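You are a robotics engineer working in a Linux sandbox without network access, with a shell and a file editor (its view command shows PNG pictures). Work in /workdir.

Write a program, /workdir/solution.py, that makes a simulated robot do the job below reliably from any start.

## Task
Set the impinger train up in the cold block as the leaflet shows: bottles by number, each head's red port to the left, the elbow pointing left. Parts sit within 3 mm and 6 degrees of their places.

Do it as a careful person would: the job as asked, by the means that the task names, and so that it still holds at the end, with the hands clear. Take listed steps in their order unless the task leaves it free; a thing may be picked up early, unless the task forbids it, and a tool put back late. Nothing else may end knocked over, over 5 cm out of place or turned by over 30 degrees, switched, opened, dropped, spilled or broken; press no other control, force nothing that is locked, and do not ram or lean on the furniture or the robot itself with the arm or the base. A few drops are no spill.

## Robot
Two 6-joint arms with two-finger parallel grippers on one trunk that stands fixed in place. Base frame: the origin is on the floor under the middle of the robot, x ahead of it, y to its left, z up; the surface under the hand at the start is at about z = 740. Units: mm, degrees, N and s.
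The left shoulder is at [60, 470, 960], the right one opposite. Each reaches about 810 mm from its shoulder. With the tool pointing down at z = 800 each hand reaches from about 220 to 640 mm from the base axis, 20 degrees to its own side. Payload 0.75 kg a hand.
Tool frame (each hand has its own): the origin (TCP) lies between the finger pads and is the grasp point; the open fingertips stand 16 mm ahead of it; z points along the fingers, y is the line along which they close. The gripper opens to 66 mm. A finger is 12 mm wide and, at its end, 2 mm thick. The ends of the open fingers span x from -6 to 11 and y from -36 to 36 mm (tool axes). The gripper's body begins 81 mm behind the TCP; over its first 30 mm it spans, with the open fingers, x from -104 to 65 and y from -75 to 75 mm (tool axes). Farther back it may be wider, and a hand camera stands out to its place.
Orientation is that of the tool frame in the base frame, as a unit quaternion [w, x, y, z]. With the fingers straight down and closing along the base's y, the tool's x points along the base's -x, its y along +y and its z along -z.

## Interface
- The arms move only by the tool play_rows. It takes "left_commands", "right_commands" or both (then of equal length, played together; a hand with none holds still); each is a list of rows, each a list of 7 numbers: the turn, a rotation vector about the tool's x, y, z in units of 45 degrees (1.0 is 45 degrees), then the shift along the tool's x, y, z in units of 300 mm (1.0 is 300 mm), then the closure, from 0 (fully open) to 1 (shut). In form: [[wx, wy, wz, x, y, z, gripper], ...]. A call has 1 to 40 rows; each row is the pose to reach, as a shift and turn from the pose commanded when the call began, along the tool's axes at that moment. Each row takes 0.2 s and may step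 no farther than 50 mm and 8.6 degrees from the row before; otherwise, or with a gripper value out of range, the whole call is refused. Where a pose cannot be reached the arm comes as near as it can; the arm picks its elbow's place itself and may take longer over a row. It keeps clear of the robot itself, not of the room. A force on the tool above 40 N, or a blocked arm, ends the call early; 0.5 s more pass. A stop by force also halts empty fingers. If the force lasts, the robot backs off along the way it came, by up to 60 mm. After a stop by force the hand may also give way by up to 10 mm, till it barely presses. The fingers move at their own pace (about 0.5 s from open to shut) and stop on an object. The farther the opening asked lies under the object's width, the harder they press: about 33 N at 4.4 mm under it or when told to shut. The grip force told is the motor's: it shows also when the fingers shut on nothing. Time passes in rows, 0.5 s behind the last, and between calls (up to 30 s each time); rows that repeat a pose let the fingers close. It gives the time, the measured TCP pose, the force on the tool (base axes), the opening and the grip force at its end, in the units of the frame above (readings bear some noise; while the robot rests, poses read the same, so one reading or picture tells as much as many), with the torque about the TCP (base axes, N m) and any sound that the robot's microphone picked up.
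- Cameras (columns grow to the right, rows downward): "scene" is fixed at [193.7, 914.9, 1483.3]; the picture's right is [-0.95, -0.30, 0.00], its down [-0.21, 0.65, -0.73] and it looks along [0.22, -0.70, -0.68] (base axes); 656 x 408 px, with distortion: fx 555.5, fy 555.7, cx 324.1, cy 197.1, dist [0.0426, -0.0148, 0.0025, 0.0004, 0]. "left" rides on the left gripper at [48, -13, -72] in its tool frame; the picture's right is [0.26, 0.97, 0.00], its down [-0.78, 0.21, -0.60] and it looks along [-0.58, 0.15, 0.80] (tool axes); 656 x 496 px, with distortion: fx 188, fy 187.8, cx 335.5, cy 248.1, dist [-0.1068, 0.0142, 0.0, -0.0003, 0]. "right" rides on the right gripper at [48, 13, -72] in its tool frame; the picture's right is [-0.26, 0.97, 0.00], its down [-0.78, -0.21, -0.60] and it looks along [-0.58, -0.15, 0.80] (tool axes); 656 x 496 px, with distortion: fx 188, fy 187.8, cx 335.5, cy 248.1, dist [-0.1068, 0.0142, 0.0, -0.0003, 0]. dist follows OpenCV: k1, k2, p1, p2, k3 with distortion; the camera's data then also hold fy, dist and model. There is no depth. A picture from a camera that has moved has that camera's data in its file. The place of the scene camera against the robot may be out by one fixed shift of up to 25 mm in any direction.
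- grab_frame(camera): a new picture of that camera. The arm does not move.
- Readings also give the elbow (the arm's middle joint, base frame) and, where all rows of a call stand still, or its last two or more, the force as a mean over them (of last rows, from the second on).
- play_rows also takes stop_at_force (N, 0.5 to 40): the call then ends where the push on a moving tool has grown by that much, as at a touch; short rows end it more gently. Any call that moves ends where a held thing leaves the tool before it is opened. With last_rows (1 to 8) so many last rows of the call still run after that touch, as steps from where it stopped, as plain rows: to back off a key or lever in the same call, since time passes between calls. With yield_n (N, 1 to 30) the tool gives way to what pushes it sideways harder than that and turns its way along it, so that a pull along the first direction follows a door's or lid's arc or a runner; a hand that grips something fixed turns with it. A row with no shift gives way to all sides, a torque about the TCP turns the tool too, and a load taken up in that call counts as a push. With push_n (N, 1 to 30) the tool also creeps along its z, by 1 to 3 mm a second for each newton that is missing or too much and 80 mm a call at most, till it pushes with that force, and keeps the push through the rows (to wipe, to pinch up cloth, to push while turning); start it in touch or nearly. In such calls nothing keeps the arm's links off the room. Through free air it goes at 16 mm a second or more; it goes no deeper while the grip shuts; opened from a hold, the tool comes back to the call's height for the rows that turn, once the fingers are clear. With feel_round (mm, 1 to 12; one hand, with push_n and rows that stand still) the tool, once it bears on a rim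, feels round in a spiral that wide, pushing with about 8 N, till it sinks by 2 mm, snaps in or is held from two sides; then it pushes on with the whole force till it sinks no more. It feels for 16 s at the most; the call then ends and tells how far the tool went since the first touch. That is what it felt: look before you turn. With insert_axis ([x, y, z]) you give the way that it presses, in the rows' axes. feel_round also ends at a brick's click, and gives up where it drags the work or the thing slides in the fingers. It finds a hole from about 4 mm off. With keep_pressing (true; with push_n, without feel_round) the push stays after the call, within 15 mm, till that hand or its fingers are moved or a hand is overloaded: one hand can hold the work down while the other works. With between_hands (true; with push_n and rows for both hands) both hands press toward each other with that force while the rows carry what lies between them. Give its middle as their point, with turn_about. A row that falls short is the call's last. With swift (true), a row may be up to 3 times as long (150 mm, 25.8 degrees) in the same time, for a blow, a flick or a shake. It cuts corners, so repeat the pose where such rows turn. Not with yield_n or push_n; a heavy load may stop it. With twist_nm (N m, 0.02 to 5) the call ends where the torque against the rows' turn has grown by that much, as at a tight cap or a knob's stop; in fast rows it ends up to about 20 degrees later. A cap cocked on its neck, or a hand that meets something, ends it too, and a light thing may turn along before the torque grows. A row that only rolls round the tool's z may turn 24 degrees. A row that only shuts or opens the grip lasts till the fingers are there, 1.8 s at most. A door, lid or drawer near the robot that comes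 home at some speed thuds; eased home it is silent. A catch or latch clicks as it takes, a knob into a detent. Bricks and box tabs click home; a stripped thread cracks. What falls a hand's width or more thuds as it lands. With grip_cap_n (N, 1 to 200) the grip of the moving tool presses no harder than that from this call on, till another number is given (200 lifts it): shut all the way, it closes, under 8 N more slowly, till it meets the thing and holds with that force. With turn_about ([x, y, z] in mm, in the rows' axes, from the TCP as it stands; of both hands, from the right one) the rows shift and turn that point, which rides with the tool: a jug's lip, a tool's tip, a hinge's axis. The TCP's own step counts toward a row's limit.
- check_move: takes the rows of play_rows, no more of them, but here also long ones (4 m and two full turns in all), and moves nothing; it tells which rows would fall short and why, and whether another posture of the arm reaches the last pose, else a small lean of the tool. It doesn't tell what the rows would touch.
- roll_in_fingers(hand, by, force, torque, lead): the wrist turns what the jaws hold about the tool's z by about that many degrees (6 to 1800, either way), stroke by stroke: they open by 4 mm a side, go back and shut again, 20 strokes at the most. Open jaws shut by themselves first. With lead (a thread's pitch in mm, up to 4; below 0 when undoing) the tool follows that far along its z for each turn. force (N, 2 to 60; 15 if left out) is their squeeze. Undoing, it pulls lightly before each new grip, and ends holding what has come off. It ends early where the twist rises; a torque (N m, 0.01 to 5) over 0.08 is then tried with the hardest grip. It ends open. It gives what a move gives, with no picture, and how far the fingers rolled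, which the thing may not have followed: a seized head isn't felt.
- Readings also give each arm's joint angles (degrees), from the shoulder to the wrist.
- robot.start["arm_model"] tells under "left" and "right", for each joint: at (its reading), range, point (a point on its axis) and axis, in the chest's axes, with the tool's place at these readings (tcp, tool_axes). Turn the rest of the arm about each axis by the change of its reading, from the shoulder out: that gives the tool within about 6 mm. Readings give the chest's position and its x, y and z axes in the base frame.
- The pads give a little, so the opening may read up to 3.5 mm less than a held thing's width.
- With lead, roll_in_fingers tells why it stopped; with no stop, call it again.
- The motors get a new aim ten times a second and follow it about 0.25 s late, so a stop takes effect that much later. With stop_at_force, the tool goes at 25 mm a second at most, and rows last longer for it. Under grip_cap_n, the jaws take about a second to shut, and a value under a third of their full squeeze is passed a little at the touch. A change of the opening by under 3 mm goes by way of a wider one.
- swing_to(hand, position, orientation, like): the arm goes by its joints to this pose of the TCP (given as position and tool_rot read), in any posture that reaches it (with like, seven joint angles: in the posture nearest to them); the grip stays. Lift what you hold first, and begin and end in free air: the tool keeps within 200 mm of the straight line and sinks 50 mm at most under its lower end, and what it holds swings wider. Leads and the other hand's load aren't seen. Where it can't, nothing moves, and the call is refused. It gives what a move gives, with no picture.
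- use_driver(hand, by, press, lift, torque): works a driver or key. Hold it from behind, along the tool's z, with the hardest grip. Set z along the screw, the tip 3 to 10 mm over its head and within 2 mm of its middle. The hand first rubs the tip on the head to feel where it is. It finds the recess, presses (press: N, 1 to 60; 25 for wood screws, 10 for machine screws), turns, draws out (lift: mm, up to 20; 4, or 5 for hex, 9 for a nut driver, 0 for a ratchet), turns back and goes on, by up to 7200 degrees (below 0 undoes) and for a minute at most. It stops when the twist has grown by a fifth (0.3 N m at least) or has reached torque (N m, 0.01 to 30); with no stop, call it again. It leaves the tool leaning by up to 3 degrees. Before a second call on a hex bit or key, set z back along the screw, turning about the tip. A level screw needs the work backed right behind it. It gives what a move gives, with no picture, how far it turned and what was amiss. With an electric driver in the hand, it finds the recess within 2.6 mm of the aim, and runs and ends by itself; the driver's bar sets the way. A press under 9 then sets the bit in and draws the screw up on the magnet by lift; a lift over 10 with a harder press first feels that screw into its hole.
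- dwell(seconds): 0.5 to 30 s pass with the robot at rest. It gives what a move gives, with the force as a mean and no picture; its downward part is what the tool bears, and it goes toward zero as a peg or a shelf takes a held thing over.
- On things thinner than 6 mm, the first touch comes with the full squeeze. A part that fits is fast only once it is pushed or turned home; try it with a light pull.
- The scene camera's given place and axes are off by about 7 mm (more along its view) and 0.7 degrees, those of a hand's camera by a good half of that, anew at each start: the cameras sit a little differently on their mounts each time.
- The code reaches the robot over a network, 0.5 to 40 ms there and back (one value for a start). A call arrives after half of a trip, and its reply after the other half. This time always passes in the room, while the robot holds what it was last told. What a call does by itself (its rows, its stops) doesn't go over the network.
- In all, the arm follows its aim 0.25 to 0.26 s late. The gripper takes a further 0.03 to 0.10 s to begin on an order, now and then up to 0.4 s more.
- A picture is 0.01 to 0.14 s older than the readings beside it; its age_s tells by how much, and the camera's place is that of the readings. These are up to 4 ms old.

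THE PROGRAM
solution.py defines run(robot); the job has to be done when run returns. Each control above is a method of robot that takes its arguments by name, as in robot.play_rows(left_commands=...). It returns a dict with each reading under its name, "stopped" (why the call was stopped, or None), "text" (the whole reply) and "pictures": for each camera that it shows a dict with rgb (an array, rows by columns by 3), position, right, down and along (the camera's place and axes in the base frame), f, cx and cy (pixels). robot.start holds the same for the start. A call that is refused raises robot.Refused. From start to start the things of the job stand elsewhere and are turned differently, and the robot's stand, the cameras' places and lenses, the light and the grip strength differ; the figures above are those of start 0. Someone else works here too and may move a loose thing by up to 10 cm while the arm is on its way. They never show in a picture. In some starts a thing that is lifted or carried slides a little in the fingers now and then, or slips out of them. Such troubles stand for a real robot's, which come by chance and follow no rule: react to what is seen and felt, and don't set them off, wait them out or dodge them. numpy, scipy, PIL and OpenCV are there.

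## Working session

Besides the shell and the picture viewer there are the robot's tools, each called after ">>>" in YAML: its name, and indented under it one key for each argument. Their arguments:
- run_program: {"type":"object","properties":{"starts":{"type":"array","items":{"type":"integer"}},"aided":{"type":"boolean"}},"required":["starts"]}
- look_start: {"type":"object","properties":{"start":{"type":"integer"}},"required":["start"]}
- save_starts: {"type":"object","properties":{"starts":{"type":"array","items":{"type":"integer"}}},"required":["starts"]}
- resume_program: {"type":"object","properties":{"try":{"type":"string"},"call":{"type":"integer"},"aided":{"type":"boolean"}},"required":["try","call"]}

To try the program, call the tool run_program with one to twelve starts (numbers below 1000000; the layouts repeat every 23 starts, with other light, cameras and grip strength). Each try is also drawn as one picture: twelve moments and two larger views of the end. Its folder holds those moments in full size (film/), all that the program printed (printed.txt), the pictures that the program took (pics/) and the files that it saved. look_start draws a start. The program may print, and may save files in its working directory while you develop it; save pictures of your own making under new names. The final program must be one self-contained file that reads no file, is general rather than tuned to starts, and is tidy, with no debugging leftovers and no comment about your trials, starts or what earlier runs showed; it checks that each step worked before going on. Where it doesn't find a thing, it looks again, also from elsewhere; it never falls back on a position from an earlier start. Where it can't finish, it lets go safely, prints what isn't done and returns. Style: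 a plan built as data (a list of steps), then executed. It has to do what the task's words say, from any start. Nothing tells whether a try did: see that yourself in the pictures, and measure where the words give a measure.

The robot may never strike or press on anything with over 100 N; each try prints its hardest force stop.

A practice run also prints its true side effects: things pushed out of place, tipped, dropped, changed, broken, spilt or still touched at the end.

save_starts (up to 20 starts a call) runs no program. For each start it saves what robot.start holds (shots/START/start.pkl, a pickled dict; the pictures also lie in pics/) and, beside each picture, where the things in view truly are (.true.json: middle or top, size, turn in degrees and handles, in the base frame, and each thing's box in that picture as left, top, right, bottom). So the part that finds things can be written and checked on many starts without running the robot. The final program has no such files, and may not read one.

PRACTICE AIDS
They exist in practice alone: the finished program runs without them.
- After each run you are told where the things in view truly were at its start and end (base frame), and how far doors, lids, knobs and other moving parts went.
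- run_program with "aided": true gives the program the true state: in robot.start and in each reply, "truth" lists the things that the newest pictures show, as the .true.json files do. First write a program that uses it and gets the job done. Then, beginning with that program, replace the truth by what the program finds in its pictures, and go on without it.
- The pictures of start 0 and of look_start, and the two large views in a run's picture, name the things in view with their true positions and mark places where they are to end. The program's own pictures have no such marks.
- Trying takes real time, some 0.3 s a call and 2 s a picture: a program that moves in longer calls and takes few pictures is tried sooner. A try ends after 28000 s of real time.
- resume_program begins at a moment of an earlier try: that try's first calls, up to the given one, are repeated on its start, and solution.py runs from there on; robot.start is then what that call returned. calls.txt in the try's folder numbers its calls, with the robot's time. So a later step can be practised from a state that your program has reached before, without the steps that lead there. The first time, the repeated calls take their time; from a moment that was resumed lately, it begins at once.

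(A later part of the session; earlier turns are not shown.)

```bash
cd /workdir && cat src/s90_room.py src/s91_planner.py | head -c 29500
```

```text
# ---------------------------------------------------------------- room to move

FINE, COARSE, FAR = 3.0, 8.0, 25.0
STAND_EDGE = (190.0, 845.0)    # x and z of the top front edge of the robot's stand


class Room:
    """Obstacles as points on their skins. Gaps to them count up to FAR."""

    def __init__(self, bodies):
        self.points = {spacing: np.vstack([np.zeros((0, 3))] + [
            moved(pose, shape.skin(spacing if shape.size < 120 or spacing == COARSE else 5.0)[0])
            for shape, pose in bodies]) for spacing in (FINE, COARSE)}

    def tree(self):
        return KDTree(self.points[COARSE])

    def gap(self, shape, poses, spacing=FINE):
        """The least distance from the shape to the obstacles, for each of its poses."""
        points, gaps = self.points[spacing], np.full(len(poses), FAR)
        if len(poses):
            centres = moved(poses, shape.middle[None])[:, 0]
            reach, half = shape.size + FAR, shape.high - shape.middle + FAR
            points = points[((points > centres.min(0) - reach) & (points < centres.max(0) + reach)).all(1)]
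            for i, pose in enumerate(inverse(poses)):
                local = moved(pose, points)
                beyond = np.abs(local - shape.middle) > half
                near = local[~(beyond[:, 0] | beyond[:, 1] | beyond[:, 2])]
                if len(near):
                    gaps[i] = min(FAR, shape.distance(near).min())
        return gaps

    def rough_palm_gaps(self, tools):
        """About how far the palm is from the obstacles at each tool pose."""
        distances = self.tree.query(moved(tools, PALM_BALLS[:, :3]), distance_upper_bound=60)[0]
        return (distances - PALM_BALLS[:, 3]).min(1)

    def finger_gaps(self, tools, opening):
        fingers = finger_bulk(round(opening))
        return np.minimum(self.gap(fingers, tools), over_table(fingers, tools) + 4)

    def arm_gaps(self, hand, postures, tools, opening):
        """The fingers' gaps and those of the rest of the arm, the table included."""
        rest = [self.gap(PALM[hand], tools, COARSE), over_table(PALM[hand], tools), off_base(hand, tools),
                self.gap(FOREARM, link_frames(hand, postures)[2], COARSE)]
        return self.finger_gaps(tools, opening), np.min(rest, 0)


def over_table(shape, poses):
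    points = shape.skin(COARSE)[0] if shape.rods else np.vstack([corners for corners, _ in shape.hulls])
    return (poses[:, 2, :3] @ points.T).min(1) + poses[:, 2, 3] - TABLE


def off_base(hand, tools):
    """How far a hand keeps from the foot of its own arm and from the stand that bears it."""
    points = moved(tools, PALM[hand].skin(40.0)[0])
    foot, stand = points - SHOULDER[hand], points[..., ::2] - STAND_EDGE
    return np.minimum(np.maximum(norm(foot[..., :2], axis=-1) - 125, foot[..., 2] - 70), stand.max(-1)).min(1)


def strain(postures):
    """The cost of coming near the joints' limits."""
    room = joint_room(postures)
    return np.where(room < 1, np.inf, 3 * np.maximum(1 - room / 18, 0) ** 2)


def tightness(gaps, scale):
    """The cost of a gap to an obstacle."""
    return np.where(gaps < -4, np.inf, 4 * np.exp(-np.maximum(gaps, -4) / scale))


# ---------------------------------------------------------------- grasps

SQUEEZE = 1.1                  # how far closed fingers may seem to reach into what they hold
WIDE, NARROW = 14.0, 7.0       # by how much the fingers open beyond the width of what they take


@dataclass(eq=False)
class Grasp:
    pose: np.ndarray           # of the tool in the thing's frame
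    hold: Hold
    spare: float = WIDE

    @property
    def opening(self):
        return min(self.hold.width + self.spare, OPENING)


class Grasps:
    """All ways in which a hand can hold a kind of thing."""

    def __init__(self, kind):
        self.all, margins, skin = [], [], Room([(kind.shape, np.eye(4))])
        for hold in kind.holds:
            frame = shift(*hold.point)
            frame[:3, :3] = frame_along(hold.axis)
            closings = spin(2, np.arange(0, 360, 15)) if hold.round else spin(0, (90, -90))
            poses = (frame @ closings)[:, None] @ spin(1, np.arange(0, 360, 15)) @ shift(-PAD_X, 0, -hold.depth)
            poses = poses.reshape(-1, 4, 4)
            poses = poses[skin.gap(finger_bulk(round(hold.width)), poses) > -SQUEEZE]
            poses = poses[skin.gap(finger_bulk(round(hold.width + NARROW)), poses @ shift(z=-12)) > 1.5]
            poses = poses[np.minimum(*(skin.gap(PALM[hand], poses, COARSE) for hand in HANDS)) > 3]
            self.all += [Grasp(pose, hold) for pose in poses]
            margins += list(np.min([skin.gap(finger_bulk(round(hold.width + 3)), poses @ shift(x, 0, 1.5)) for x in (-1.5, 1.5)], 0))
        self.poses = np.array([grasp.pose for grasp in self.all])
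        self.widths = np.array([grasp.hold.width for grasp in self.all])
        self.flaws = np.array([grasp.hold.flaw for grasp in self.all])
        self.risks = np.array([grasp.hold.risk for grasp in self.all]) + 1.5 * np.maximum(0.5 - np.array(margins), 0)
        tree = KDTree(self.poses.reshape(-1, 16))
        matches = [tree.query((spin(2, turn) @ self.poses).reshape(-1, 16)) for turn in kind.turns]
        self.twins = np.array([np.where(miss < 0.01, twin, np.arange(len(twin))) for miss, twin in matches])


def squaring(holds, closing):
    """The turns (rotation vectors) that bring closing lines square to holds, all in the thing's frame."""
    axes, rounds = np.array([h.axis for h in holds]), np.array([h.round for h in holds])
    along_axis = (closing * axes).sum(1, keepdims=True) * axes
    square = np.where(rounds[:, None], closing - along_axis, along_axis)
    return unit(np.cross(closing, square)) * angle_between(closing, square)[:, None]


def askew(holds, poses, spread, rng, plumb):
    """Tool poses at holds, turned at random from the given ones.

    Returns them, what they become as the closing fingers square the thing, and their costs.
    A thing turns most readily about the plumb line, if that is given.
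    """
    points, depths = np.array([h.point for h in holds]), np.array([h.depth for h in holds])
    slips = np.c_[rng.uniform(-3, 3, len(holds)), 0 * depths, rng.uniform(0, 1, len(holds)) ** 2 * (12 - depths)]
    turned = poses @ poses_of(np.c_[0 * slips, rng.normal(0, spread, slips.shape)])
    turned[:, :3, 3] = 0
    skews = squaring(holds, turned[:, :3, 1])
    swivel = np.abs(skews @ plumb)
    tilt = np.sqrt(np.maximum((skews ** 2).sum(1) - swivel ** 2, 0))
    turned = turned @ shifts(-slips - np.c_[0 * depths + PAD_X, 0 * depths, depths])
    costs = np.where((swivel < 45) & (tilt < 20), swivel / 15 + (tilt / 9) ** 2 + norm(slips, axis=1) / 8, np.inf)
    return shifts(points) @ turned, shifts(points) @ poses_of(np.c_[0 * skews, skews]) @ turned, costs


def clear_of(itself, grasp, reach):
    """Whether a hand comes at a grasp without touching the thing, and then has it between the pads alone."""
    coming = reach @ shifts(np.outer((0, -12), Z))
    return (itself.gap(finger_bulk(round(grasp.opening)), coming).min() > 1.5
            and itself.gap(finger_bulk(round(grasp.hold.width)), grasp.pose[None])[0] > -SQUEEZE
            and min(itself.gap(PALM[hand], reach[None], COARSE)[0] for hand in HANDS) > 3)


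# Balls (x, y, z, radius) that roughly fill a finger, with y counted from its pad, and the rest of a hand.
FINGER_BALLS = np.array([(3, 2, 11, 4), (3, 4, 0, 7), (2, 7, -14, 10), (1, 10, -30, 14), (1, 14, -52, 19)], float)
PALM_BALLS = np.array([(0, -55, -86, 24), (0, 0, -86, 24), (0, 55, -86, 24), (48, 0, -82, 21), (-50, 0, -107, 30),
                       (-97, 0, -107, 30), (-10, 0, -140, 38)], float)


def hand_balls(grasps):
    """Centres, in the thing's frame, and radii of the balls that fill the hand in each grasp."""
    finger = FINGER_BALLS + np.array([(0, (g.hold.width + NARROW) / 2, 0, 0) for g in grasps])[:, None]
    balls = np.concatenate([finger, finger * (1, -1, 1, 1), np.tile(PALM_BALLS, (len(grasps), 1, 1))], 1)
    return moved(np.array([g.pose for g in grasps]), balls[..., :3]).astype(np.float32), balls[0, :, 3].astype(np.float32)


def rough_gaps(givers, takers):
    """About how far apart two hands are on one thing, for every pair of their grasps."""
    (first, radii), (second, _) = hand_balls(givers), hand_balls(takers)
    gaps = np.full((len(givers), len(takers)), FAR, np.float32)
    for i, j in itertools.product(range(len(radii)), repeat=2):
        square = (first[:, i] ** 2).sum(1)[:, None] + (second[:, j] ** 2).sum(1) - 2 * first[:, i] @ second[:, j].T
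        gaps = np.minimum(gaps, np.sqrt(np.abs(square)) - radii[i] - radii[j])
    return gaps


@functools.lru_cache(maxsize=None)
def grasps_of(kind):
    return grasps_of(BOTTLES[0]) if kind in BOTTLES[1:] else Grasps(kind)


def offers(hand):
    """Tool poses in which a hand may hold a thing out to the other one."""
    places = [(x, y, z) for x, z in ((420, 900), (400, 1000)) for y in (-100, 0, 100)] + [(330, 0, 1000), (400, 0, 1070)]
    poses = np.array([own_side(hand, *place, heading, pitch, roll) for place in places for heading in (-45, -70, -95)
                      for pitch in (15, 40, 65, 90) for roll in range(0, 360, 30)])
    return poses[joint_room(posture(hand, poses)) > 12]


OFFERS = {hand: offers(hand) for hand in HANDS}


# ---------------------------------------------------------------- planning

STAND_OFF = 65.0               # from how far back a hand comes at a thing
HANDOVER_COST = 3.0
EASY = 3.0                     # the cost up to which a pick needs no further thought
BACKDROP_X = 660.0             # beyond this stands the leaflet
HUB = (320, 330, 1100, -15, 30)
JOINT_REACH = np.array([10, 10, 8, 3, 4, 2.0])     # mm by which a degree of each joint may move the hand
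STRADDLE = Hold(0 * Z, Z, 61)      # how far apart the fingertips are on a pack that lies flat
SWEEP_STEPS = 13
SIGHT_LINE = Shape([upright(-200, -45, 6, PLAIN)])


@dataclass(eq=False)
class Leg:
    """One hand's part in carrying a thing."""
    thing: Thing
    hand: str
    grasp: Grasp
    reach: np.ndarray = None       # the tool in the thing's frame before the fingers close and square it
    way_out: np.ndarray = None     # shifts that lift the thing clear, if this hand picks it up
    offer: np.ndarray = None       # the other tool's pose, if this hand takes it over
    sweep: np.ndarray = None       # the tool's poses, from where it first is, if this hand only rolls or drags the thing


def along(stations, step):
    """Points at most step apart on the polyline through the stations."""
    return np.vstack([stations[:1]] + [np.linspace(a, b, int(norm(b - a) / step) + 2)[1:]
                                       for a, b in zip(stations, stations[1:])])


def alike(poses, other):
    """Whether tool poses are near another one."""
    gap = inverse(other) @ poses
    return (norm(gap[..., :3, 3], axis=-1) < 12) & (np.trace(gap, axis1=-2, axis2=-1) > 2 + 2 * np.cos(25 * RAD))


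def some_best(costs, count):
    """Indices of low costs, a little shuffled so that they are not all alike."""
    order = np.argsort(costs + np.random.default_rng(0).exponential(1.0, len(costs)))[:count]
    return order[np.isfinite(costs[order])]


def lies_flat(thing):
    return thing.kind is ICE_PACK and not thing.holder and abs(thing.pose[2, 1]) > 0.9


def stood(pose):
    """The pose in which a leaning pack comes to stand on a long edge."""
    middle = moved(pose, ICE_PACK.shape.middle)
    return shift(*middle[:2], TABLE) @ spin(2, twist_in(pose, UPRIGHT)) @ (UPRIGHT if pose[2, 2] > 0 else PACK_OVER)


def dragging(middle, drag):
    """The motions of a thing that is dragged by (x, y) and turned about its middle by so many degrees."""
    x, y, turns = np.linspace(0 * Z, drag, SWEEP_STEPS).T
    return shifts(middle + np.c_[x, y, 0 * x]) @ spin(2, turns) @ shift(*-middle)


def rolling(flat, turn, lean, along_edge, drag):
    """How a pack that lies flat, too wide for the fingers, is dragged or, with no drag, rolled upright.

    One fingertip bears on its top and one against its side. Returns the tool's poses, the hand
    turned and leaning as told, and the pack's motions.
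    """
    _, half_thickness, width = ICE_PACK.shape.high
    tip, angles = np.array([width + 2.5, along_edge, 7]), np.linspace(0, 0 if any(drag) else 90, SWEEP_STEPS)
    slope = np.degrees(np.arcsin((2 * half_thickness - tip[2]) / STRADDLE.width))
    hand = spin(1, slope) @ shift(-STRADDLE.width / 2, 0, 6 * abs(np.sin(lean * RAD))) @ spin(0, lean)
    hand = hand @ POINTING_DOWN @ spin(2, turn) @ shift(-PAD_X, 0, -15.5)
    edge = flat @ shift(-width / 2, 0, -half_thickness)
    edges = dragging(flat[:3, 3], drag) @ edge @ shifts(np.outer(-angles / 15, X))
    tools = edges @ shifts(moved(spin(1, -angles), tip[None])[:, 0]) @ spin(1, -np.minimum(angles, 68)) @ hand
    return tools, edges @ spin(1, -angles) @ inverse(edge)


class Routes:
    """The ways of one thing from one hand to its seat, through up to two handovers.

    Costs are rough at first; those on the cheapest way are checked one by one till it is all checked.
    """

    def __init__(self, picks, to_seat, check_pick, pick_cost):
        legs, costs, finish = zip(*picks)
        costs, finish = np.array(costs, float), np.array(finish)
        chosen = np.union1d(some_best(costs + finish, 60), some_best(costs, 160))
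        self.thing, self.hand, self.to_seat, self.check_pick = legs[0].thing, legs[0].hand, to_seat, check_pick
        self.picks, self.bare = [legs[i] for i in chosen], costs[chosen]
        self.grasps, self.finish = [[leg.grasp for leg in self.picks]], [finish[chosen]]
        self.links, self.checked = [self.bare[None] + pick_cost], {}
        self._choose()

    def _choose(self):
        """Finds the cheapest way by the costs as they stand; one handover more counts as a hope."""
        reach, origins, ways = np.zeros(1), [], []
        for links, finish in zip(self.links, self.finish):
            total = reach[:, None] + links
            reach = total.min(0)
            origins.append(total.argmin(0))
            way = [(reach + finish).argmin()]
            for origin in origins[::-1]:
                way.insert(0, origin[way[0]])
            ways.append(((reach + finish).min(), way))
        if len(self.links) < 3:
            later = min(self.to_seat[self._hand(k)].min() + HANDOVER_COST * (k + 1 - len(self.links))
                        for k in range(len(self.links), 3))
            ways.append((reach.min() + later + 1, None))
        self.cost, self.way = min(ways, key=lambda w: w[0])

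    def _hand(self, stage):
        return OTHER[self.hand] if stage % 2 else self.hand

    def _add_handover(self):
        stage, grasps = len(self.links), grasps_of(self.thing.kind)
        finish = self.to_seat[self._hand(stage)]
        chosen = np.union1d(some_best(finish, 250), some_best(0 * grasps.flaws, 250 if stage == 1 else 0))
        takers = [grasps.all[i] for i in chosen]
        facing = angle_between(np.array([g.pose[:3, 2] for g in self.grasps[-1]])[:, None], grasps.poses[chosen, :3, 2])
        cramp = tightness(rough_gaps(self.grasps[-1], takers) - 3, 5) + grasps.risks[chosen]
        self.links.append(np.where(facing > 45, HANDOVER_COST + 1.5 + cramp + np.abs(facing - 120) / 100, np.inf))
        self.grasps.append(takers)
        self.finish.append(finish[chosen])

    def check(self, check_handover):
        """Returns the cheapest way's legs if all of it is checked; else checks one more piece of it."""
        legs = []
        if self.way is None:
            self._add_handover()
        for stage, (i, j) in enumerate(zip(self.way, self.way[1:])) if self.way else ():
            if (stage, i, j) not in self.checked:
                leg = self.picks[j] if stage == 0 else Leg(self.thing, self._hand(stage), self.grasps[stage][j], self.grasps[stage][j].pose)
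                cost = check_handover(legs[-1], leg) if stage else self.bare[j] + self.check_pick(leg)
                if stage and cost > self.links[stage][i, j]:
                    self.links[stage][i] += 0.1
                    self.links[stage][:, j] += 0.1
                self.links[stage][i, j], self.checked[stage, i, j] = cost, leg
                break
            legs.append(self.checked[stage, i, j])
        if self.way and len(legs) == len(self.way) - 1:
            return legs
        self._choose()
        return None


class Planner:
    """Chooses grasps, handovers and paths by reach, room and view."""

    def __init__(self, arms, belief):
        self.arms, self.belief = arms, belief
        self.failures = []         # (hand, tool pose) at which something went wrong
        self.gone, self.added = (), []

    @contextlib.contextmanager
    def supposing(self, gone, added=()):
        """Plans as if some things were gone and some more bodies stood there."""
        before = self.gone, self.added
        self.gone, self.added = (*self.gone, *gone), [*self.added, *added]
        yield
        self.gone, self.added = before

    @contextlib.contextmanager
    def trying(self, hand, tool):
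        """Notes a tool pose as one to avoid if what is done there goes wrong."""
        try:
            yield
        except Trouble:
            self.failures.append((hand, tool))
            raise

    def _ill_luck(self, hand, tools):
        return sum(2.0 * alike(tools, tool) for failed, tool in self.failures if failed == hand)

    def room(self, without=(), arm=None):
        """The resting things but for some; also an arm and what it holds, if one is named."""
        things = [t for t in self.belief.things if t not in (*without, *self.gone) and t.holder in (None, arm)]
        bodies = [(t.kind.shape, self.belief.place(t)) for t in things]
        return Room(bodies + self.added + (self.arms.bodies(arm) if arm else []))

    def _costs(self, hand, tools, widths, room, lift):
        """The costs of gripping or letting go at tool poses, and by how much to open there."""
        postures = self.belief.posture(hand, tools)
        costs = strain(postures) + 0.8 * (tools[:, 2, 0] + 0.3) ** 2 + 0.5 * (tools[:, 2, 2] + 1)
        for poses in (tools @ shift(z=-STAND_OFF), shift(z=lift) @ tools):
            costs += 0.5 * strain(self.belief.posture(hand, poses)) + self._ill_luck(hand, poses)
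        costs[(over_table(PALM[hand], tools) < 0) | (over_table(finger_bulk(20), tools) < -5)] = np.inf
        costs += self._ill_luck(hand, tools)
        spares = np.full(len(tools), WIDE)
        for width in set(widths):
            some = np.flatnonzero((widths == width) & np.isfinite(costs))
            fingers, rest = room.arm_gaps(hand, postures[some], tools[some], width + WIDE)
            cramp = tightness(fingers, 3)
            tight = np.flatnonzero((fingers < 4) & (fingers > -8) & (rest > -4))
            narrow = 0.8 + tightness(room.finger_gaps(tools[some[tight]], width + NARROW), 3)
            spares[some[tight[narrow < cramp[tight]]]] = NARROW
            cramp[tight] = np.minimum(cramp[tight], narrow)
            costs[some] += cramp + tightness(rest, 7)
        return costs, spares

    def _release_costs(self, hand, kind, seat, release, poses, widths, room):
        """The costs of letting go of a thing at one of its releases, with the tool at poses in the seat's frame."""
        drop, lean = release
        tools = seat @ shift(z=drop) @ spin(0, lean) @ poses
        costs, spares = self._costs(hand, tools, widths, room, kind.way_in[0][1] - drop)
        return costs + drop / 9 + abs(lean) / 7, spares

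    def placing(self, hand, grasp, kind, seat, room):
        """The cheapest way to let go of a thing in this grasp: its cost, the release, the turn and the opening."""
        poses, options = spin(2, kind.turns) @ grasp.pose, []
        for release in kind.releases:
            costs, spares = self._release_costs(hand, kind, seat, release, poses, np.full(len(poses), grasp.hold.width), room)
            i = costs.argmin()
            options.append((costs[i] + grasp.hold.flaw, release, kind.turns[i], min(grasp.hold.width + spares[i], OPENING)))
        return min(options)

    def _seat_costs(self, hand, kind, seat, room):
        """The same cost for every grasp on the grid."""
        grasps = grasps_of(kind)
        costs = [self._release_costs(hand, kind, seat, release, grasps.poses, grasps.widths, room)[0] for release in kind.releases]
        return (np.min(costs, 0) + grasps.flaws)[grasps.twins].min(0)

    def resting_place(self, leg):
        """A free spot on the table for what a hand holds: the tool's pose there and the opening."""
        shape, room, grasp = leg.thing.kind.shape, self.room(), leg.grasp
        spots = np.array([(x, y * SIDE[leg.hand], TABLE) for x in range(330, 600, 40) for y in range(40, 580, 40)])
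        free = KDTree(room.points[COARSE][:, :2]).query(spots[:, :2])[0]
        crowding = 8 * np.exp((shape.size - free) / 30) + ((norm((spots - SHOULDER[leg.hand])[:, :2], axis=1) - 410) / 90) ** 2
        rests = [rest for rest in leg.thing.kind.rests if leg.thing.kind is not HEAD or abs(rest[2, 2]) < 0.5]
        turned = (spin(2, np.arange(0, 360, 20))[:, None] @ np.array(rests) @ shift(*-shape.middle)).reshape(-1, 4, 4)
        turned = shifts(np.outer(2 - over_table(shape, turned), Z)) @ shift(z=-TABLE) @ turned
        tools = turned @ grasp.pose
        low = np.minimum(over_table(PALM[leg.hand], tools) - 8, over_table(finger_bulk(round(grasp.opening)), tools)) + TABLE
        drops = np.tile(np.maximum(-low, 0), 12)
        some = np.argsort(crowding)[:12]
        tools = shifts(np.outer(drops, Z)) @ (shifts(spots[some])[:, None] @ tools).reshape(-1, 4, 4)
        costs, spares = self._costs(leg.hand, tools, np.full(len(tools), grasp.hold.width), room, 60)
        best = np.argmin(costs + drops / 3 + np.repeat(crowding[some], len(turned)))
        if not np.isfinite(costs[best]):
            raise Trouble(f"found no spot for the {leg.thing.kind.name}")
        return tools[best], min(grasp.hold.width + spares[best], OPENING)

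    def _ways_out(self, thing, room):
        """Ways to lift a thing clear of its neighbours, with their costs, the best first."""
        pose, shape = thing.pose, thing.kind.shape
        if pose[2, 2] > 0.95 and pose[2, 3] > TABLE + 40:
            return [(0, np.array([x * pose[:3, 0] + z * Z for x, z in thing.kind.way_in[::-1]]))]
        rated = []
        for reach, heading in [(0, 0), *itertools.product((20, 45, 80), range(0, 360, 30))]:
            aside = reach * spin(2, heading)[:3, 0]
            if aside[0] > 1 and moved(pose, shape.middle)[0] + aside[0] + shape.size > BACKDROP_X:
                continue
            low = np.array([0 * Z, 5 * Z, aside + 5 * Z]) if reach else np.zeros((1, 3))
            rising = aside + np.outer(np.arange(13, 150, 7), Z)
            first, gaps = (room.gap(shape, shifts(points) @ pose) for points in (along(low, 7), rising))
            top = max([6, *np.flatnonzero(gaps[:-1] < 12) + 1])
            cost = max(0, min(first[0], 1) - min(first.min(), gaps.min()) - 1)
            cost += 0.5 * tightness(gaps.min() + max(0, 8 - first[0]), 3) + (reach + rising[top, 2]) / 150
            rated.append((cost, np.vstack([low[1:], rising[top]])))
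            if not reach and cost < 1.0:
                break
        return sorted(rated, key=lambda r: r[0])[:6]

    def _pick_up(self, leg, ways, room):
        """Checks the way in to a grasp and gives the leg its way out. Returns what they cost."""
        hand, thing, hold = leg.hand, leg.thing, leg.grasp.hold
        tool = thing.pose @ leg.reach
        before, after = room.gap(thing.kind.shape, np.array([thing.pose, tool @ inverse(leg.grasp.pose)]))
        if after < min(before - 1.5, 2):
            return np.inf

        def cost_of(tools, opening):
            postures = self.belief.posture(hand, tools)
            if joint_room(postures).min() < 0:
                return np.inf
            gaps = np.minimum(*room.arm_gaps(hand, postures, tools, opening))
            return max(0, min(gaps[0], 4) - gaps.min() - 0.5)

        costs = [cost + cost_of(shifts(along(np.vstack([0 * Z, way]), 15)) @ tool, hold.width) for cost, way in ways]
        leg.way_out = ways[int(np.argmin(costs))][1]
        return min(costs) + cost_of(tool @ shifts(np.outer(np.linspace(0, -STAND_OFF, 6), Z)), leg.grasp.opening)

    def picks(self, thing, hand, room):
        """The ways on the grid of grasps for a hand to grip a resting thing: legs, costs, and places on the grid."""
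        grasps = grasps_of(thing.kind)
        costs, spares = self._costs(hand, thing.pose @ grasps.poses, grasps.widths, room, 55)
        costs += grasps.risks
        return [(Leg(thing, hand, Grasp(grasps.poses[i], grasps.all[i].hold, spares[i]), grasps.poses[i]), costs[i], i)
                for i in np.flatnonzero(np.isfinite(costs))]

    def odd_picks(self, thing, hand, room):
        """Legs and costs off the grid, for a thing that is hard to get at; the fingers may close askew on it."""
        grasps, rng, found = grasps_of(thing.kind), np.random.default_rng(0), []
        itself = Room([(thing.kind.shape, np.eye(4))])
        loose = over_table(thing.kind.shape, thing.pose[None])[0] < 5 and (thing.kind is ICE_PACK or thing.pose[2, 2] < 0.5)
        kin = [list(group) for _, group in itertools.groupby(grasps.all, lambda grasp: grasp.hold)]
        parents = [(grasp.hold, grasp.pose) for group in kin for grasp in group * (20000 // len(kin) // len(group))]
        for spread in (15, 8, 5, 3):
            holds, poses = zip(*parents)
            reaches, squared, costs = askew(holds, np.array(poses), spread, rng, thing.pose[2, :3] * loose)
            costs += strain(self.belief.posture(hand, thing.pose @ reaches))
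            some = np.flatnonzero(np.isfinite(costs) & (over_table(PALM[hand], thing.pose @ reaches) > 0))
            some = some[room.rough_palm_gaps(thing.pose @ reaches[some]) > -4]
            some = some[some_best(costs[some], 500)]
            skews = angle_between(reaches[some, :3, 1], squared[some, :3, 1])
            widths = np.minimum([holds[i].width for i in some] + 6 * np.round(skews / 8), OPENING - NARROW)
            prices, spares = self._costs(hand, thing.pose @ reaches[some], widths, room, 55)
            for k in np.argsort(prices + costs[some])[:60]:
                i = some[k]
                grasp = Grasp(squared[i], holds[i], widths[k] + spares[k] - holds[i].width)
                if np.isfinite(prices[k]) and clear_of(itself, grasp, reaches[i]):
                    found.append((Leg(thing, hand, grasp, reaches[i]), prices[k] + costs[i] + 0.5 + holds[i].risk))
            found = sorted(found, key=lambda f: f[1])[:40]
            parents = [(leg.grasp.hold, leg.reach) for leg, _ in found[:20]] * 15
            if not parents:
                break
        return found

    def _sweep_cost(self, hand, thing, tools, motions, room, bound):
        """What it costs to sweep a thing along; it is worked out in full only if it stays under the bound."""
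        passed = np.vstack([tools[[0, -1]] @ shift(z=-STAND_OFF), tools[::2]])
        postures = self.belief.posture(hand, passed)
        cost = strain(postures).max() + self._ill_luck(hand, tools[0])
        if cost >= bound or np.abs(np.diff(postures[2:], axis=0)).max() > 45:
            return np.inf
        gaps = room.gap(thing.kind.shape, motions[::2] @ thing.pose, COARSE)
        cost += tightness(gaps.min() + max(0, 8 - gaps[0]), 5)
        if cost >= bound:
            return np.inf
        fingers, rest = room.arm_gaps(hand, postures, passed, OPENING)
        return cost + tightness(fingers.min(), 3) + tightness(rest.min(), 7)

    def _sweep(self, thing, drag, room, bound):
        """The cost and the leg of the best way to drag or roll a flat pack, if it costs less than the bound."""
        middle, heading = moved(thing.pose, thing.kind.shape.middle), np.degrees(np.arctan2(*thing.pose[1::-1, 2]))
        best = bound, None
        for along_edge, lean, hand, side, turn in itertools.product((0, -20, 20), (0, -15, 15, -30, 30), HANDS, (0, 180), (90, 270)):
            tools, motions = rolling(shift(*middle) @ spin(2, heading + side), turn, lean, along_edge, drag)
            x, inverted = moved(motions[-1], middle)[0], (motions[-1] @ thing.pose)[2, 2] < -0.5
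            cost = (abs(along_edge) + abs(lean)) / 60 + max(330 - x, x - 620, 0) / 15 + 5 * inverted
            cost += self._sweep_cost(hand, thing, tools, motions, room, best[0] - cost) if cost < best[0] else 0
            if cost < best[0]:
                reach = inverse(thing.pose) @ tools[0]
                best = cost, Leg(thing, hand, Grasp(reach, STRADDLE), reach, sweep=inverse(tools[0]) @ tools)
        return best

    def _standing_up(self, thing):
        """The cost and the first leg of the best way to stand up a flat pack: it may be dragged into the open first."""
        room, middle = self.room([thing]), moved(thing.pose, thing.kind.shape.middle)
        cost, leg = self._sweep(thing, 0 * Z, room, 25)
        drags = [0 * Z] + [far * spin(2, way)[:3, 0] for far in (60, 130) for way in range(0, 360, 45)]
        for drag in [drag + turn * Z for drag in drags for turn in (0, -45, 45)][1:]:
            toll, there = 3 + norm(drag) / 70, Thing(thing.kind, dragging(middle, drag)[-1
```

```bash
cd /workdir && cat src/s90_room.py src/s91_planner.py | tail -c +29501; cat src/s6_arms.py
```

```text
] @ thing.pose)
            if toll < cost and room.gap(thing.kind.shape, there.pose[None], COARSE)[0] > 10:
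                rolled, roll = self._sweep(there, 0 * Z, room, cost - toll)
                dragged, first = self._sweep(thing, drag, room, cost - toll - rolled) if roll else (0, None)
                cost, leg = (toll + rolled + dragged, first) if first else (cost, leg)
        return (cost + 3 * HANDOVER_COST, [leg]) if leg else (np.inf, [])

    def _handover(self, giver, leg, room):
        """Checks that a leg's hand can take a thing over, and gives the leg its offer. Returns what that costs."""
        given, taken = giver.grasp, leg.grasp
        other = Room([(finger_bulk(round(given.hold.width + spare)), given.pose) for spare in (0, WIDE)]
                     + [(PALM[giver.hand], given.pose)])
        fingers = min(other.gap(finger_bulk(round(taken.hold.width + spare)), taken.pose @ shifts(np.outer((0, -15), Z))).min()
                      for spare in (0, WIDE))
        palm = other.gap(PALM[leg.hand], taken.pose[None], COARSE)[0]
        if min(fingers, palm) < 2:
            return np.inf
        cost, leg.offer = self._offer(giver, taken, room)
        return HANDOVER_COST + cost + tightness(fingers, 4) + tightness(palm, 9) + taken.hold.risk

    def _offer(self, leg, grasp, room):
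        """The best pose in which to hold a thing out for the other hand's grasp, and its cost.

        Low places, well in from the table's edge, are preferred.
        """
        giver, taker, shape = leg.hand, OTHER[leg.hand], leg.thing.kind.shape
        parts = OFFERS[giver] @ inverse(leg.grasp.pose)
        tools = {giver: OFFERS[giver], taker: parts @ grasp.pose}
        postures = {hand: self.belief.posture(hand, tools[hand]) for hand in HANDS}
        x, _, z = moved(parts, shape.middle[None])[:, 0].T
        costs = np.maximum(420 - x, 0) / 60 + np.maximum(z - 900, 0) / 150
        for hand in HANDS:
            costs += strain(postures[hand]) + np.nan_to_num(np.abs(postures[hand][:, [3, 5]]).sum(1)) / 500
            back = tools[hand] @ shift(z=-STAND_OFF)
            costs += 0.5 * strain(self.belief.posture(hand, back)) + self._ill_luck(hand, back) + self._ill_luck(hand, tools[hand])
            costs += 0.5 * np.maximum(tools[hand][:, 2, 2] + 0.2, 0) + np.maximum(tools[hand][:, 1, 2] * SIDE[hand], 0)
        some = np.flatnonzero(np.isfinite(costs))
        for hand, back in itertools.product(HANDS, (0, STAND_OFF)):
            poses = tools[hand][some] @ shift(z=-back)
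            some = some[np.minimum(room.rough_palm_gaps(poses), over_table(PALM[hand], poses)) > FAR]
        for i in some[np.argsort(costs[some])[:12]]:
            elbows = {hand: link_frames(hand, postures[hand][i])[2] for hand in HANDS}
            gaps = [room.gap(shape, parts[i:i + 1], COARSE)]
            for hand in HANDS:
                gaps += room.arm_gaps(hand, postures[hand][i:i + 1], tools[hand][i:i + 1], OPENING)
                other = Room([(FOREARM, elbows[OTHER[hand]])])
                gaps += [other.gap(PALM[hand], tools[hand][i:i + 1], COARSE), other.gap(FOREARM, elbows[hand][None], COARSE)]
            if np.min(gaps) >= FAR:
                return costs[i], tools[giver][i]
        return np.inf, None

    def route(self, things, seat, held=None):
        """The cost and the legs of the cheapest way for one of the things, or for that of the held leg.

        It leads to the seat; with no seat it ends once the thing is lifted, and for a flat pack once that stands.
        The cost is infinite if there is none.
        """
        if all(map(lies_flat, things)):
            return min(map(self._standing_up, things), key=lambda way: way[0])
        kind, grasps = things[0].kind, grasps_of(things[0].kind)
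        room, routes = self.room(things if len(things) == 1 else ()), []
        to_seat = {hand: 0 * grasps.flaws if seat is None else self._seat_costs(hand, kind, seat, room) for hand in HANDS}

        def finish(leg):
            return 0 if seat is None else self.placing(leg.hand, leg.grasp, kind, seat, room)[0]

        if held:
            routes.append(Routes([(held, 0, finish(held))], to_seat, lambda leg: 0, 0))
        for thing in () if held else things:
            around = self.room([thing])
            ways = self._ways_out(thing, around)
            check = functools.partial(self._pick_up, ways=ways, room=around)
            picks = {hand: [(leg, cost, to_seat[hand][i]) for leg, cost, i in self.picks(thing, hand, around)] for hand in HANDS}
            if min([cost for hand in HANDS for _, cost, _ in picks[hand]], default=np.inf) > EASY:
                for hand in HANDS:
                    picks[hand] += [(leg, cost, finish(leg)) for leg, cost in self.odd_picks(thing, hand, around)]
            routes += [Routes(picks[hand], to_seat, check, ways[0][0] + 0.2) for hand in HANDS if picks[hand]]
        for _ in range(300 if routes else 0):
            best = min(routes, key=lambda r: r.cost)
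            if not np.isfinite(best.cost):
                break
            legs = best.check(functools.partial(self._handover, room=room))
            if legs:
                return best.cost, legs
        return np.inf, []

    def path(self, hand, goal):
        """Postures that take an arm and its load to a posture, clear of the things and the other arm."""
        start, room = self.belief.reading[hand], self.room(arm=OTHER[hand])
        load = [t for t in self.belief.things if t.holder == hand]
        lifted, hub = np.array([0, -1, 0, 0, 0, 0]), self.belief.posture(hand, own_side(hand, *HUB))
        options = [[goal]] + [[start + a * lifted, goal + b * lifted, goal]
                              for a, b in ((6, 6), (0, 12), (12, 0), (13, 13), (6, 22), (22, 6), (22, 22), (32, 32))]
        options += [[start + a * lifted, hub, goal + a * lifted, goal] for a in (0, 10, 25)]
        asides = self.belief.posture(hand, shifts(50 * spin(2, np.arange(0, 360, 45))[:, :3, 0]) @ self.belief.tool(hand))
        options += [[q, q + 15 * lifted, goal + 15 * lifted, goal] for q in asides[joint_room(asides) > 0]]
        best = None
        for option in options:
            postures = along(np.array([start] + option) * JOINT_REACH, 25) / JOINT_REACH
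            tools = self.belief.tool(hand, postures)
            gaps = [*room.arm_gaps(hand, postures, tools, self.arms.width[hand])]
            gaps += [np.minimum(room.gap(t.kind.shape, tools @ t.pose, COARSE), over_table(t.kind.shape, tools @ t.pose))
                     for t in load]
            gaps = np.min(gaps, 0)
            ends = [gaps[k] - 2 + 0.25 * norm(tools[:, :3, 3] - tools[k, :3, 3], axis=1) for k in (0, -1)]
            lack = (np.minimum(22, np.minimum(*ends)) - gaps).max()
            if best is None or lack < best[0]:
                best = lack, gaps.min(), option
            if lack <= 0:
                break
        if best[0] > 8 and best[1] < 3:
            raise Trouble(f"found no clear path for the {hand} arm")
        return best[2]

    def viewpoints(self, point, count, hands, holder):
        """(hand, posture) from which the cameras see a point closely, from directions well apart."""
        looks = np.array([spin(2, heading) @ spin(1, -pitch) @ POINTING_DOWN @ spin(2, roll)
                          for heading in range(0, 360, 30) for pitch in (10, 25, 40) + (65, 90) * bool(holder) for roll in range(0, 360, 60)])
        room, options = self.room(arm=holder), []
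        for hand, distance in itertools.product(hands, (200, 260)):
            tools = shift(*point) @ looks @ shift(-58, 13 * SIDE[hand], 72 - distance)
            postures = self.belief.posture(hand, tools)
            costs = strain(postures) + distance / 100 + np.nan_to_num(np.abs(postures[:, [3, 5]]).sum(1)) / 300
            options += [(costs[i], hand, postures[i], tools[i]) for i in np.flatnonzero(np.isfinite(costs))]
        chosen, sights = [], []
        while options and len(chosen) < count:
            crowding = [sum(3 * np.exp(-angle_between(tool[:3, 2], s) / 20) for s in sights) for *_, tool in options]
            _, hand, q, tool = options.pop(int(np.argmin([o[0] + c for o, c in zip(options, crowding)])))
            hidden = room.gap(SIGHT_LINE, shift(*(point - tool[:3, 3])) @ tool[None], COARSE)[0] < 0
            if not hidden and np.min(room.arm_gaps(hand, q[None], tool[None], OPENING)) > 20:
                chosen.append((hand, q))
                sights.append(tool[:3, 2])
        return sorted(chosen, key=lambda c: c[0])


# ---------------------------------------------------------------- driving the arms

# A joint comes to rest SAG beyond its command, give or take FRICTION against the way it came.
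SAG = np.array([0, 1.25, 0.65, 0, 0, 0])
FRICTION = np.array([0.25, 0.85, 0.5, 0.1, 0.12, 0.25])
STIFFNESS = np.array([14, 45, 45, 12, 17, 5.0])        # N mm per square degree
NUDGE = np.array([2, 2, 2, 6, 6, 6.0])                  # how readily each joint takes part in a small correction
WRIST = np.arange(6) > 2


class Arms:
    """Commands in joint space, turned into rows; every reply goes into the belief."""

    def __init__(self, robot, belief):
        self.robot, self.belief = robot, belief
        self.command = dict.fromkeys(HANDS)
        self.closure = dict.fromkeys(HANDS, 0.0)
        self.width = {}
        self._note(robot.start)
        self.picture_shift = {
            hand: robot.start["pictures"][hand]["position"] - (self._read(robot.start, hand) @ CAMERA_MOUNT[hand])[:3, 3]
            for hand in HANDS}

    @staticmethod
    def _read(reply, hand):
        pose = shift(*reply[f"{hand}_position"])
        pose[:3, :3] = Rotation.from_quat(np.roll(reply[f"{hand}_tool_rot"], -1)).as_matrix()
        return pose

    def _note(self, reply):
        for hand in HANDS:
            self._note_pose(hand, self._read(reply, hand))
            self.width[hand] = reply[f"{hand}_width"]

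    def _note_pose(self, hand, pose):
        q = posture(hand, pose)
        if not np.isnan(q).any():
            self.belief.arm_moved(hand, q)

    def bodies(self, hand):
        """The fingers, the palm and the forearm as (shape, pose)."""
        tool, elbow = self.belief.tool(hand), self.belief.forearm(hand)
        return [(finger_bulk(max(0, round(self.width[hand]))), tool), (PALM[hand], tool), (FOREARM, elbow)]

    def picture(self, hand):
        picture = self.robot.grab_frame(camera=hand)["pictures"][hand]
        pose = shift(*(picture["position"] - self.picture_shift[hand]))
        pose[:3, :3] = Rotation.from_matrix(np.c_[picture["right"], picture["down"], picture["along"]]).as_matrix()
        self._note_pose(hand, pose @ inverse(CAMERA_MOUNT[hand]))
        return picture

    def swing(self, hand, q):
        """Goes to a command by the joints, so that the command is exactly known from then on."""
        pose = tool_pose(hand, q)
        orientation = np.roll(Rotation.from_matrix(pose[:3, :3]).as_quat(), 1)
        try:
            self._note(self.robot.swing_to(hand=hand, position=pose[:3, 3].tolist(), orientation=orientation.tolist(),
                                           like=np.insert(q, 2, 0).tolist()))
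        except self.robot.Refused as refusal:
            raise Trouble(f"the {hand} arm can't swing: {refusal}")
        self.command[hand] = q

    def _commanded(self, hand):
        """The arm's command; if a stop has left it unknown, the arm gets a new one where it stands."""
        if self.command[hand] is None:
            q = self.belief.reading[hand] - SAG
            with contextlib.suppress(Trouble):
                self.swing(hand, q)
            return q
        return self.command[hand]

    def _send(self, hand, rows, **options):
        self.command[hand] = None
        try:
            reply = self.robot.play_rows(**{f"{hand}_commands": rows}, **options)
        except self.robot.Refused as refusal:
            raise Trouble(f"the {hand} arm's move was refused: {refusal}")
        self._note(reply)
        self.closure[hand] = rows[-1][6]
        if reply["stopped"]:
            self.command[OTHER[hand]] = None
        return reply

    def play(self, hand, commands, step=40.0, rest=0, closures=()):
        """Goes through joint commands, at most step mm a row, and stays for rest rows."""
        path, known = [self._commanded(hand)], self.command[hand] is not None
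        for q in commands:
            poses = tool_pose(hand, np.linspace(path[-1], q, 9))
            gaps = np.array([twist_of(t) for t in inverse(poses[:-1]) @ poses[1:]])
            count = int(8.2 * max(norm(gaps[:, :3], axis=1).max() / step, norm(gaps[:, 3:], axis=1).max() / 8)) + 1
            path += list(np.linspace(path[-1], q, count + 1)[1:])
        closures = [self.closure[hand]] * (len(path) - 1) + list(closures)
        closures += closures[-1:] * rest
        path += path[-1:] * (len(closures) + 1 - len(path))
        for first in range(0, len(closures), 40):
            poses = tool_pose(hand, np.array(path[first:first + 41]))
            twists = [twist_of(t) for t in inverse(poses[0]) @ poses[1:]]
            rows = [[*(t[3:] / 45).tolist(), *(t[:3] / 300).tolist(), float(c)] for t, c in zip(twists, closures[first:])]
            reply = self._send(hand, rows)
            if reply["stopped"] or "out of reach" in reply["text"]:
                raise Trouble(f"the {hand} arm stopped: {reply['stopped'] or 'out of reach'}")
            self.command[hand] = path[first + len(rows)] if known else None

    def travel(self, hand, postures, step=40.0, rest=2):
        """Goes through postures in free air, easing off at each."""
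        commands, last = [], self.belief.reading[hand]
        for q in postures:
            commands += [q - SAG + FRICTION * np.tanh((q - last) / 2)] * 2
            last = q
        self.play(hand, commands, step, rest)

    def line(self, hand, pose, step=10.0):
        """Takes the tool straight to a pose."""
        self._commanded(hand)
        start = self.belief.tool(hand)
        twist = twist_of(inverse(start) @ pose)
        count = int(norm(twist[:3]) / step) + 1
        qs = self.belief.posture(hand, np.array([start @ pose_of(twist * k / count) for k in range(1, count + 1)]))
        if joint_room(qs).min() < -2:
            raise Trouble(f"the {hand} arm can't go straight there")
        lead = FRICTION * np.tanh(np.diff(np.vstack([self.belief.reading[hand], qs]), axis=0) * count / 0.3)
        self.play(hand, qs - SAG + lead, rest=1)

    def _slope(self, hand, focus):
        return self.belief.jacobian(hand, moved(self.belief.tool(hand), focus))

    def miss(self, hand, pose, focus):
        """Shift of the focus (a point in the tool's frame) and turn that are still lacking."""
        tool = self.belief.tool(hand)
        return np.r_[moved(pose, focus) - moved(tool, focus), twist_of(pose @ inverse(tool))[3:]]

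    def trim(self, hand, pose, focus, mm, degrees, tries, sway=0.5):
        """Nudges the joints till the focus is within mm (across, in height) of where the pose has it.

        The height counts along the way that the shoulder sinks. The wrist does it alone where it can,
        and a fading sway frees it from its friction. Later tries ask for less. Returns how far it is off across.
        """
        weights = np.diag(1 / np.repeat([*mm, degrees], (2, 1, 3)))
        weights[:2, 2] = self.sinking(hand, focus)[0][:2] / mm[0]
        for left in range(tries, -1, -1):
            miss = weights @ self.miss(hand, pose, focus)
            if not left or max(norm(miss[:2]), abs(miss[2]), norm(miss[3:])) < 1 + 0.13 * max(0, tries - left - 2):
                return norm(miss[:2]) * mm[0]
            slope = weights @ self._slope(hand, focus)
            for joints in (WRIST, WRIST | (np.arange(6) == 1), np.ones(6)):
                change = np.linalg.solve((slope * joints).T @ (slope * joints) + np.diag(NUDGE ** -2), miss @ slope * joints)
                if np.abs(miss - slope @ change).max() < 0.8:
                    break
            aim = self.belief.reading[hand] - SAG + change + FRICTION * np.tanh(change / 0.15) * ~WRIST
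            fading = np.outer((1, -0.8, 0.6, -0.45, 0.3, 0), sway * np.sign(change) * WRIST * (np.abs(change) > 0.1))
            self.play(hand, aim + fading, rest=1)

    def sinking(self, hand, focus):
        """How a point in the tool's frame goes, per mm of height lost, when the shoulder alone lowers it."""
        way = self._slope(hand, focus)[:3, 1]
        return way / -way[2], 1 / -way[2]

    def sink(self, hand, focus, depth):
        """Lowers the tool by the shoulder alone, so that the other joints stay as they were trimmed."""
        turn = np.outer(np.linspace(0, depth * self.sinking(hand, focus)[1], 4) + FRICTION[1], np.arange(6) == 1)
        self.play(hand, self.belief.reading[hand] - SAG + turn, rest=1)

    def press(self, hand, force, focus):
        """Pushes down with about that force at a point in the tool's frame, then takes the strain out of the arm."""
        push = -force * self._slope(hand, focus)[2] / STIFFNESS
        self.play(hand, [self.belief.reading[hand] - SAG + push + FRICTION * np.tanh(push / 0.2)], step=8, rest=2)
        self.play(hand, [self.belief.reading[hand] - SAG])

    def bear_along(self, hand, poses, forces):
        """Takes the tool through poses while it pushes down with about those forces; it makes up for lagging as it goes."""
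        lag, last = np.zeros(3), self.belief.reading[hand]
        for pose, force in zip(poses, forces):
            q = self.belief.posture(hand, shift(*lag) @ pose)
            if not joint_room(q) > -2:
                raise Trouble(f"the {hand} arm can't follow")
            push = -force * jacobian(hand, q, pose[:3, 3])[2] / STIFFNESS
            self.play(hand, [q - SAG + push + FRICTION * np.tanh((q + push - last) / 0.25)], step=8)
            lag[:2] += 0.5 * self.miss(hand, pose, np.zeros(3))[:2]
            last = q + push

    def roll(self, hand, turn):
        """Turns what the fingers hold about the vertical, by the last joint alone."""
        change = turn / self._slope(hand, np.zeros(3))[5, 5]
        command = np.r_[self._commanded(hand)[:5], self.belief.reading[hand][5] + change + FRICTION[5] * np.sign(change)]
        self.play(hand, [command], rest=3)

    def feel(self, hand, force, radius):
        """Lets the hand push down and feel round for a hole."""
        down = -tool_pose(hand, self.belief.reading[hand])[2, :3]
        self._send(hand, [[0.0] * 6 + [self.closure[hand]]] * 5, push_n=force, feel_round=radius, insert_axis=down.tolist())

    def open_to(self, hand, opening):
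        closure = float(np.clip(1 - opening / OPENING, 0, 1))
        if abs(closure - self.closure[hand]) > 0.01:
            self.play(hand, [], closures=[closure] * 3)

    def shut(self, hand, width):
        """Closes gently on something that wide, then squeezes."""
        self.play(hand, [], closures=[*np.linspace(self.closure[hand], 1 - max(width - 3, 0) / OPENING, 5)[1:], 1, 1, 1])


def tool_at(x, y, z, heading, pitch, roll=0):
    """A tool pose: fingers down, pitched outward toward the heading, rolled about themselves."""
    return shift(x, y, z) @ spin(2, heading) @ spin(1, -pitch) @ POINTING_DOWN @ spin(2, roll)


def own_side(hand, x, y, z, heading, pitch, roll=0):
    """A tool pose given for the left hand, mirrored for the right one."""
    side = SIDE[hand]
    return tool_at(x, side * y, z, side * heading, pitch, side * roll)


PARKED, SHOWING = (290, 540, 1080, 0, 10), (400, 60, 1030, -60, 40)
SURVEY = ((330, 60, 990, -45, 20, -30), (480, 90, 980, -35, 30, 25), (290, 270, 980, -20, 8), (520, 290, 975, -10, 15, -50),
          (540, 480, 975, 0, 10, 30), (310, 500, 980, -10, 8, 10))
```

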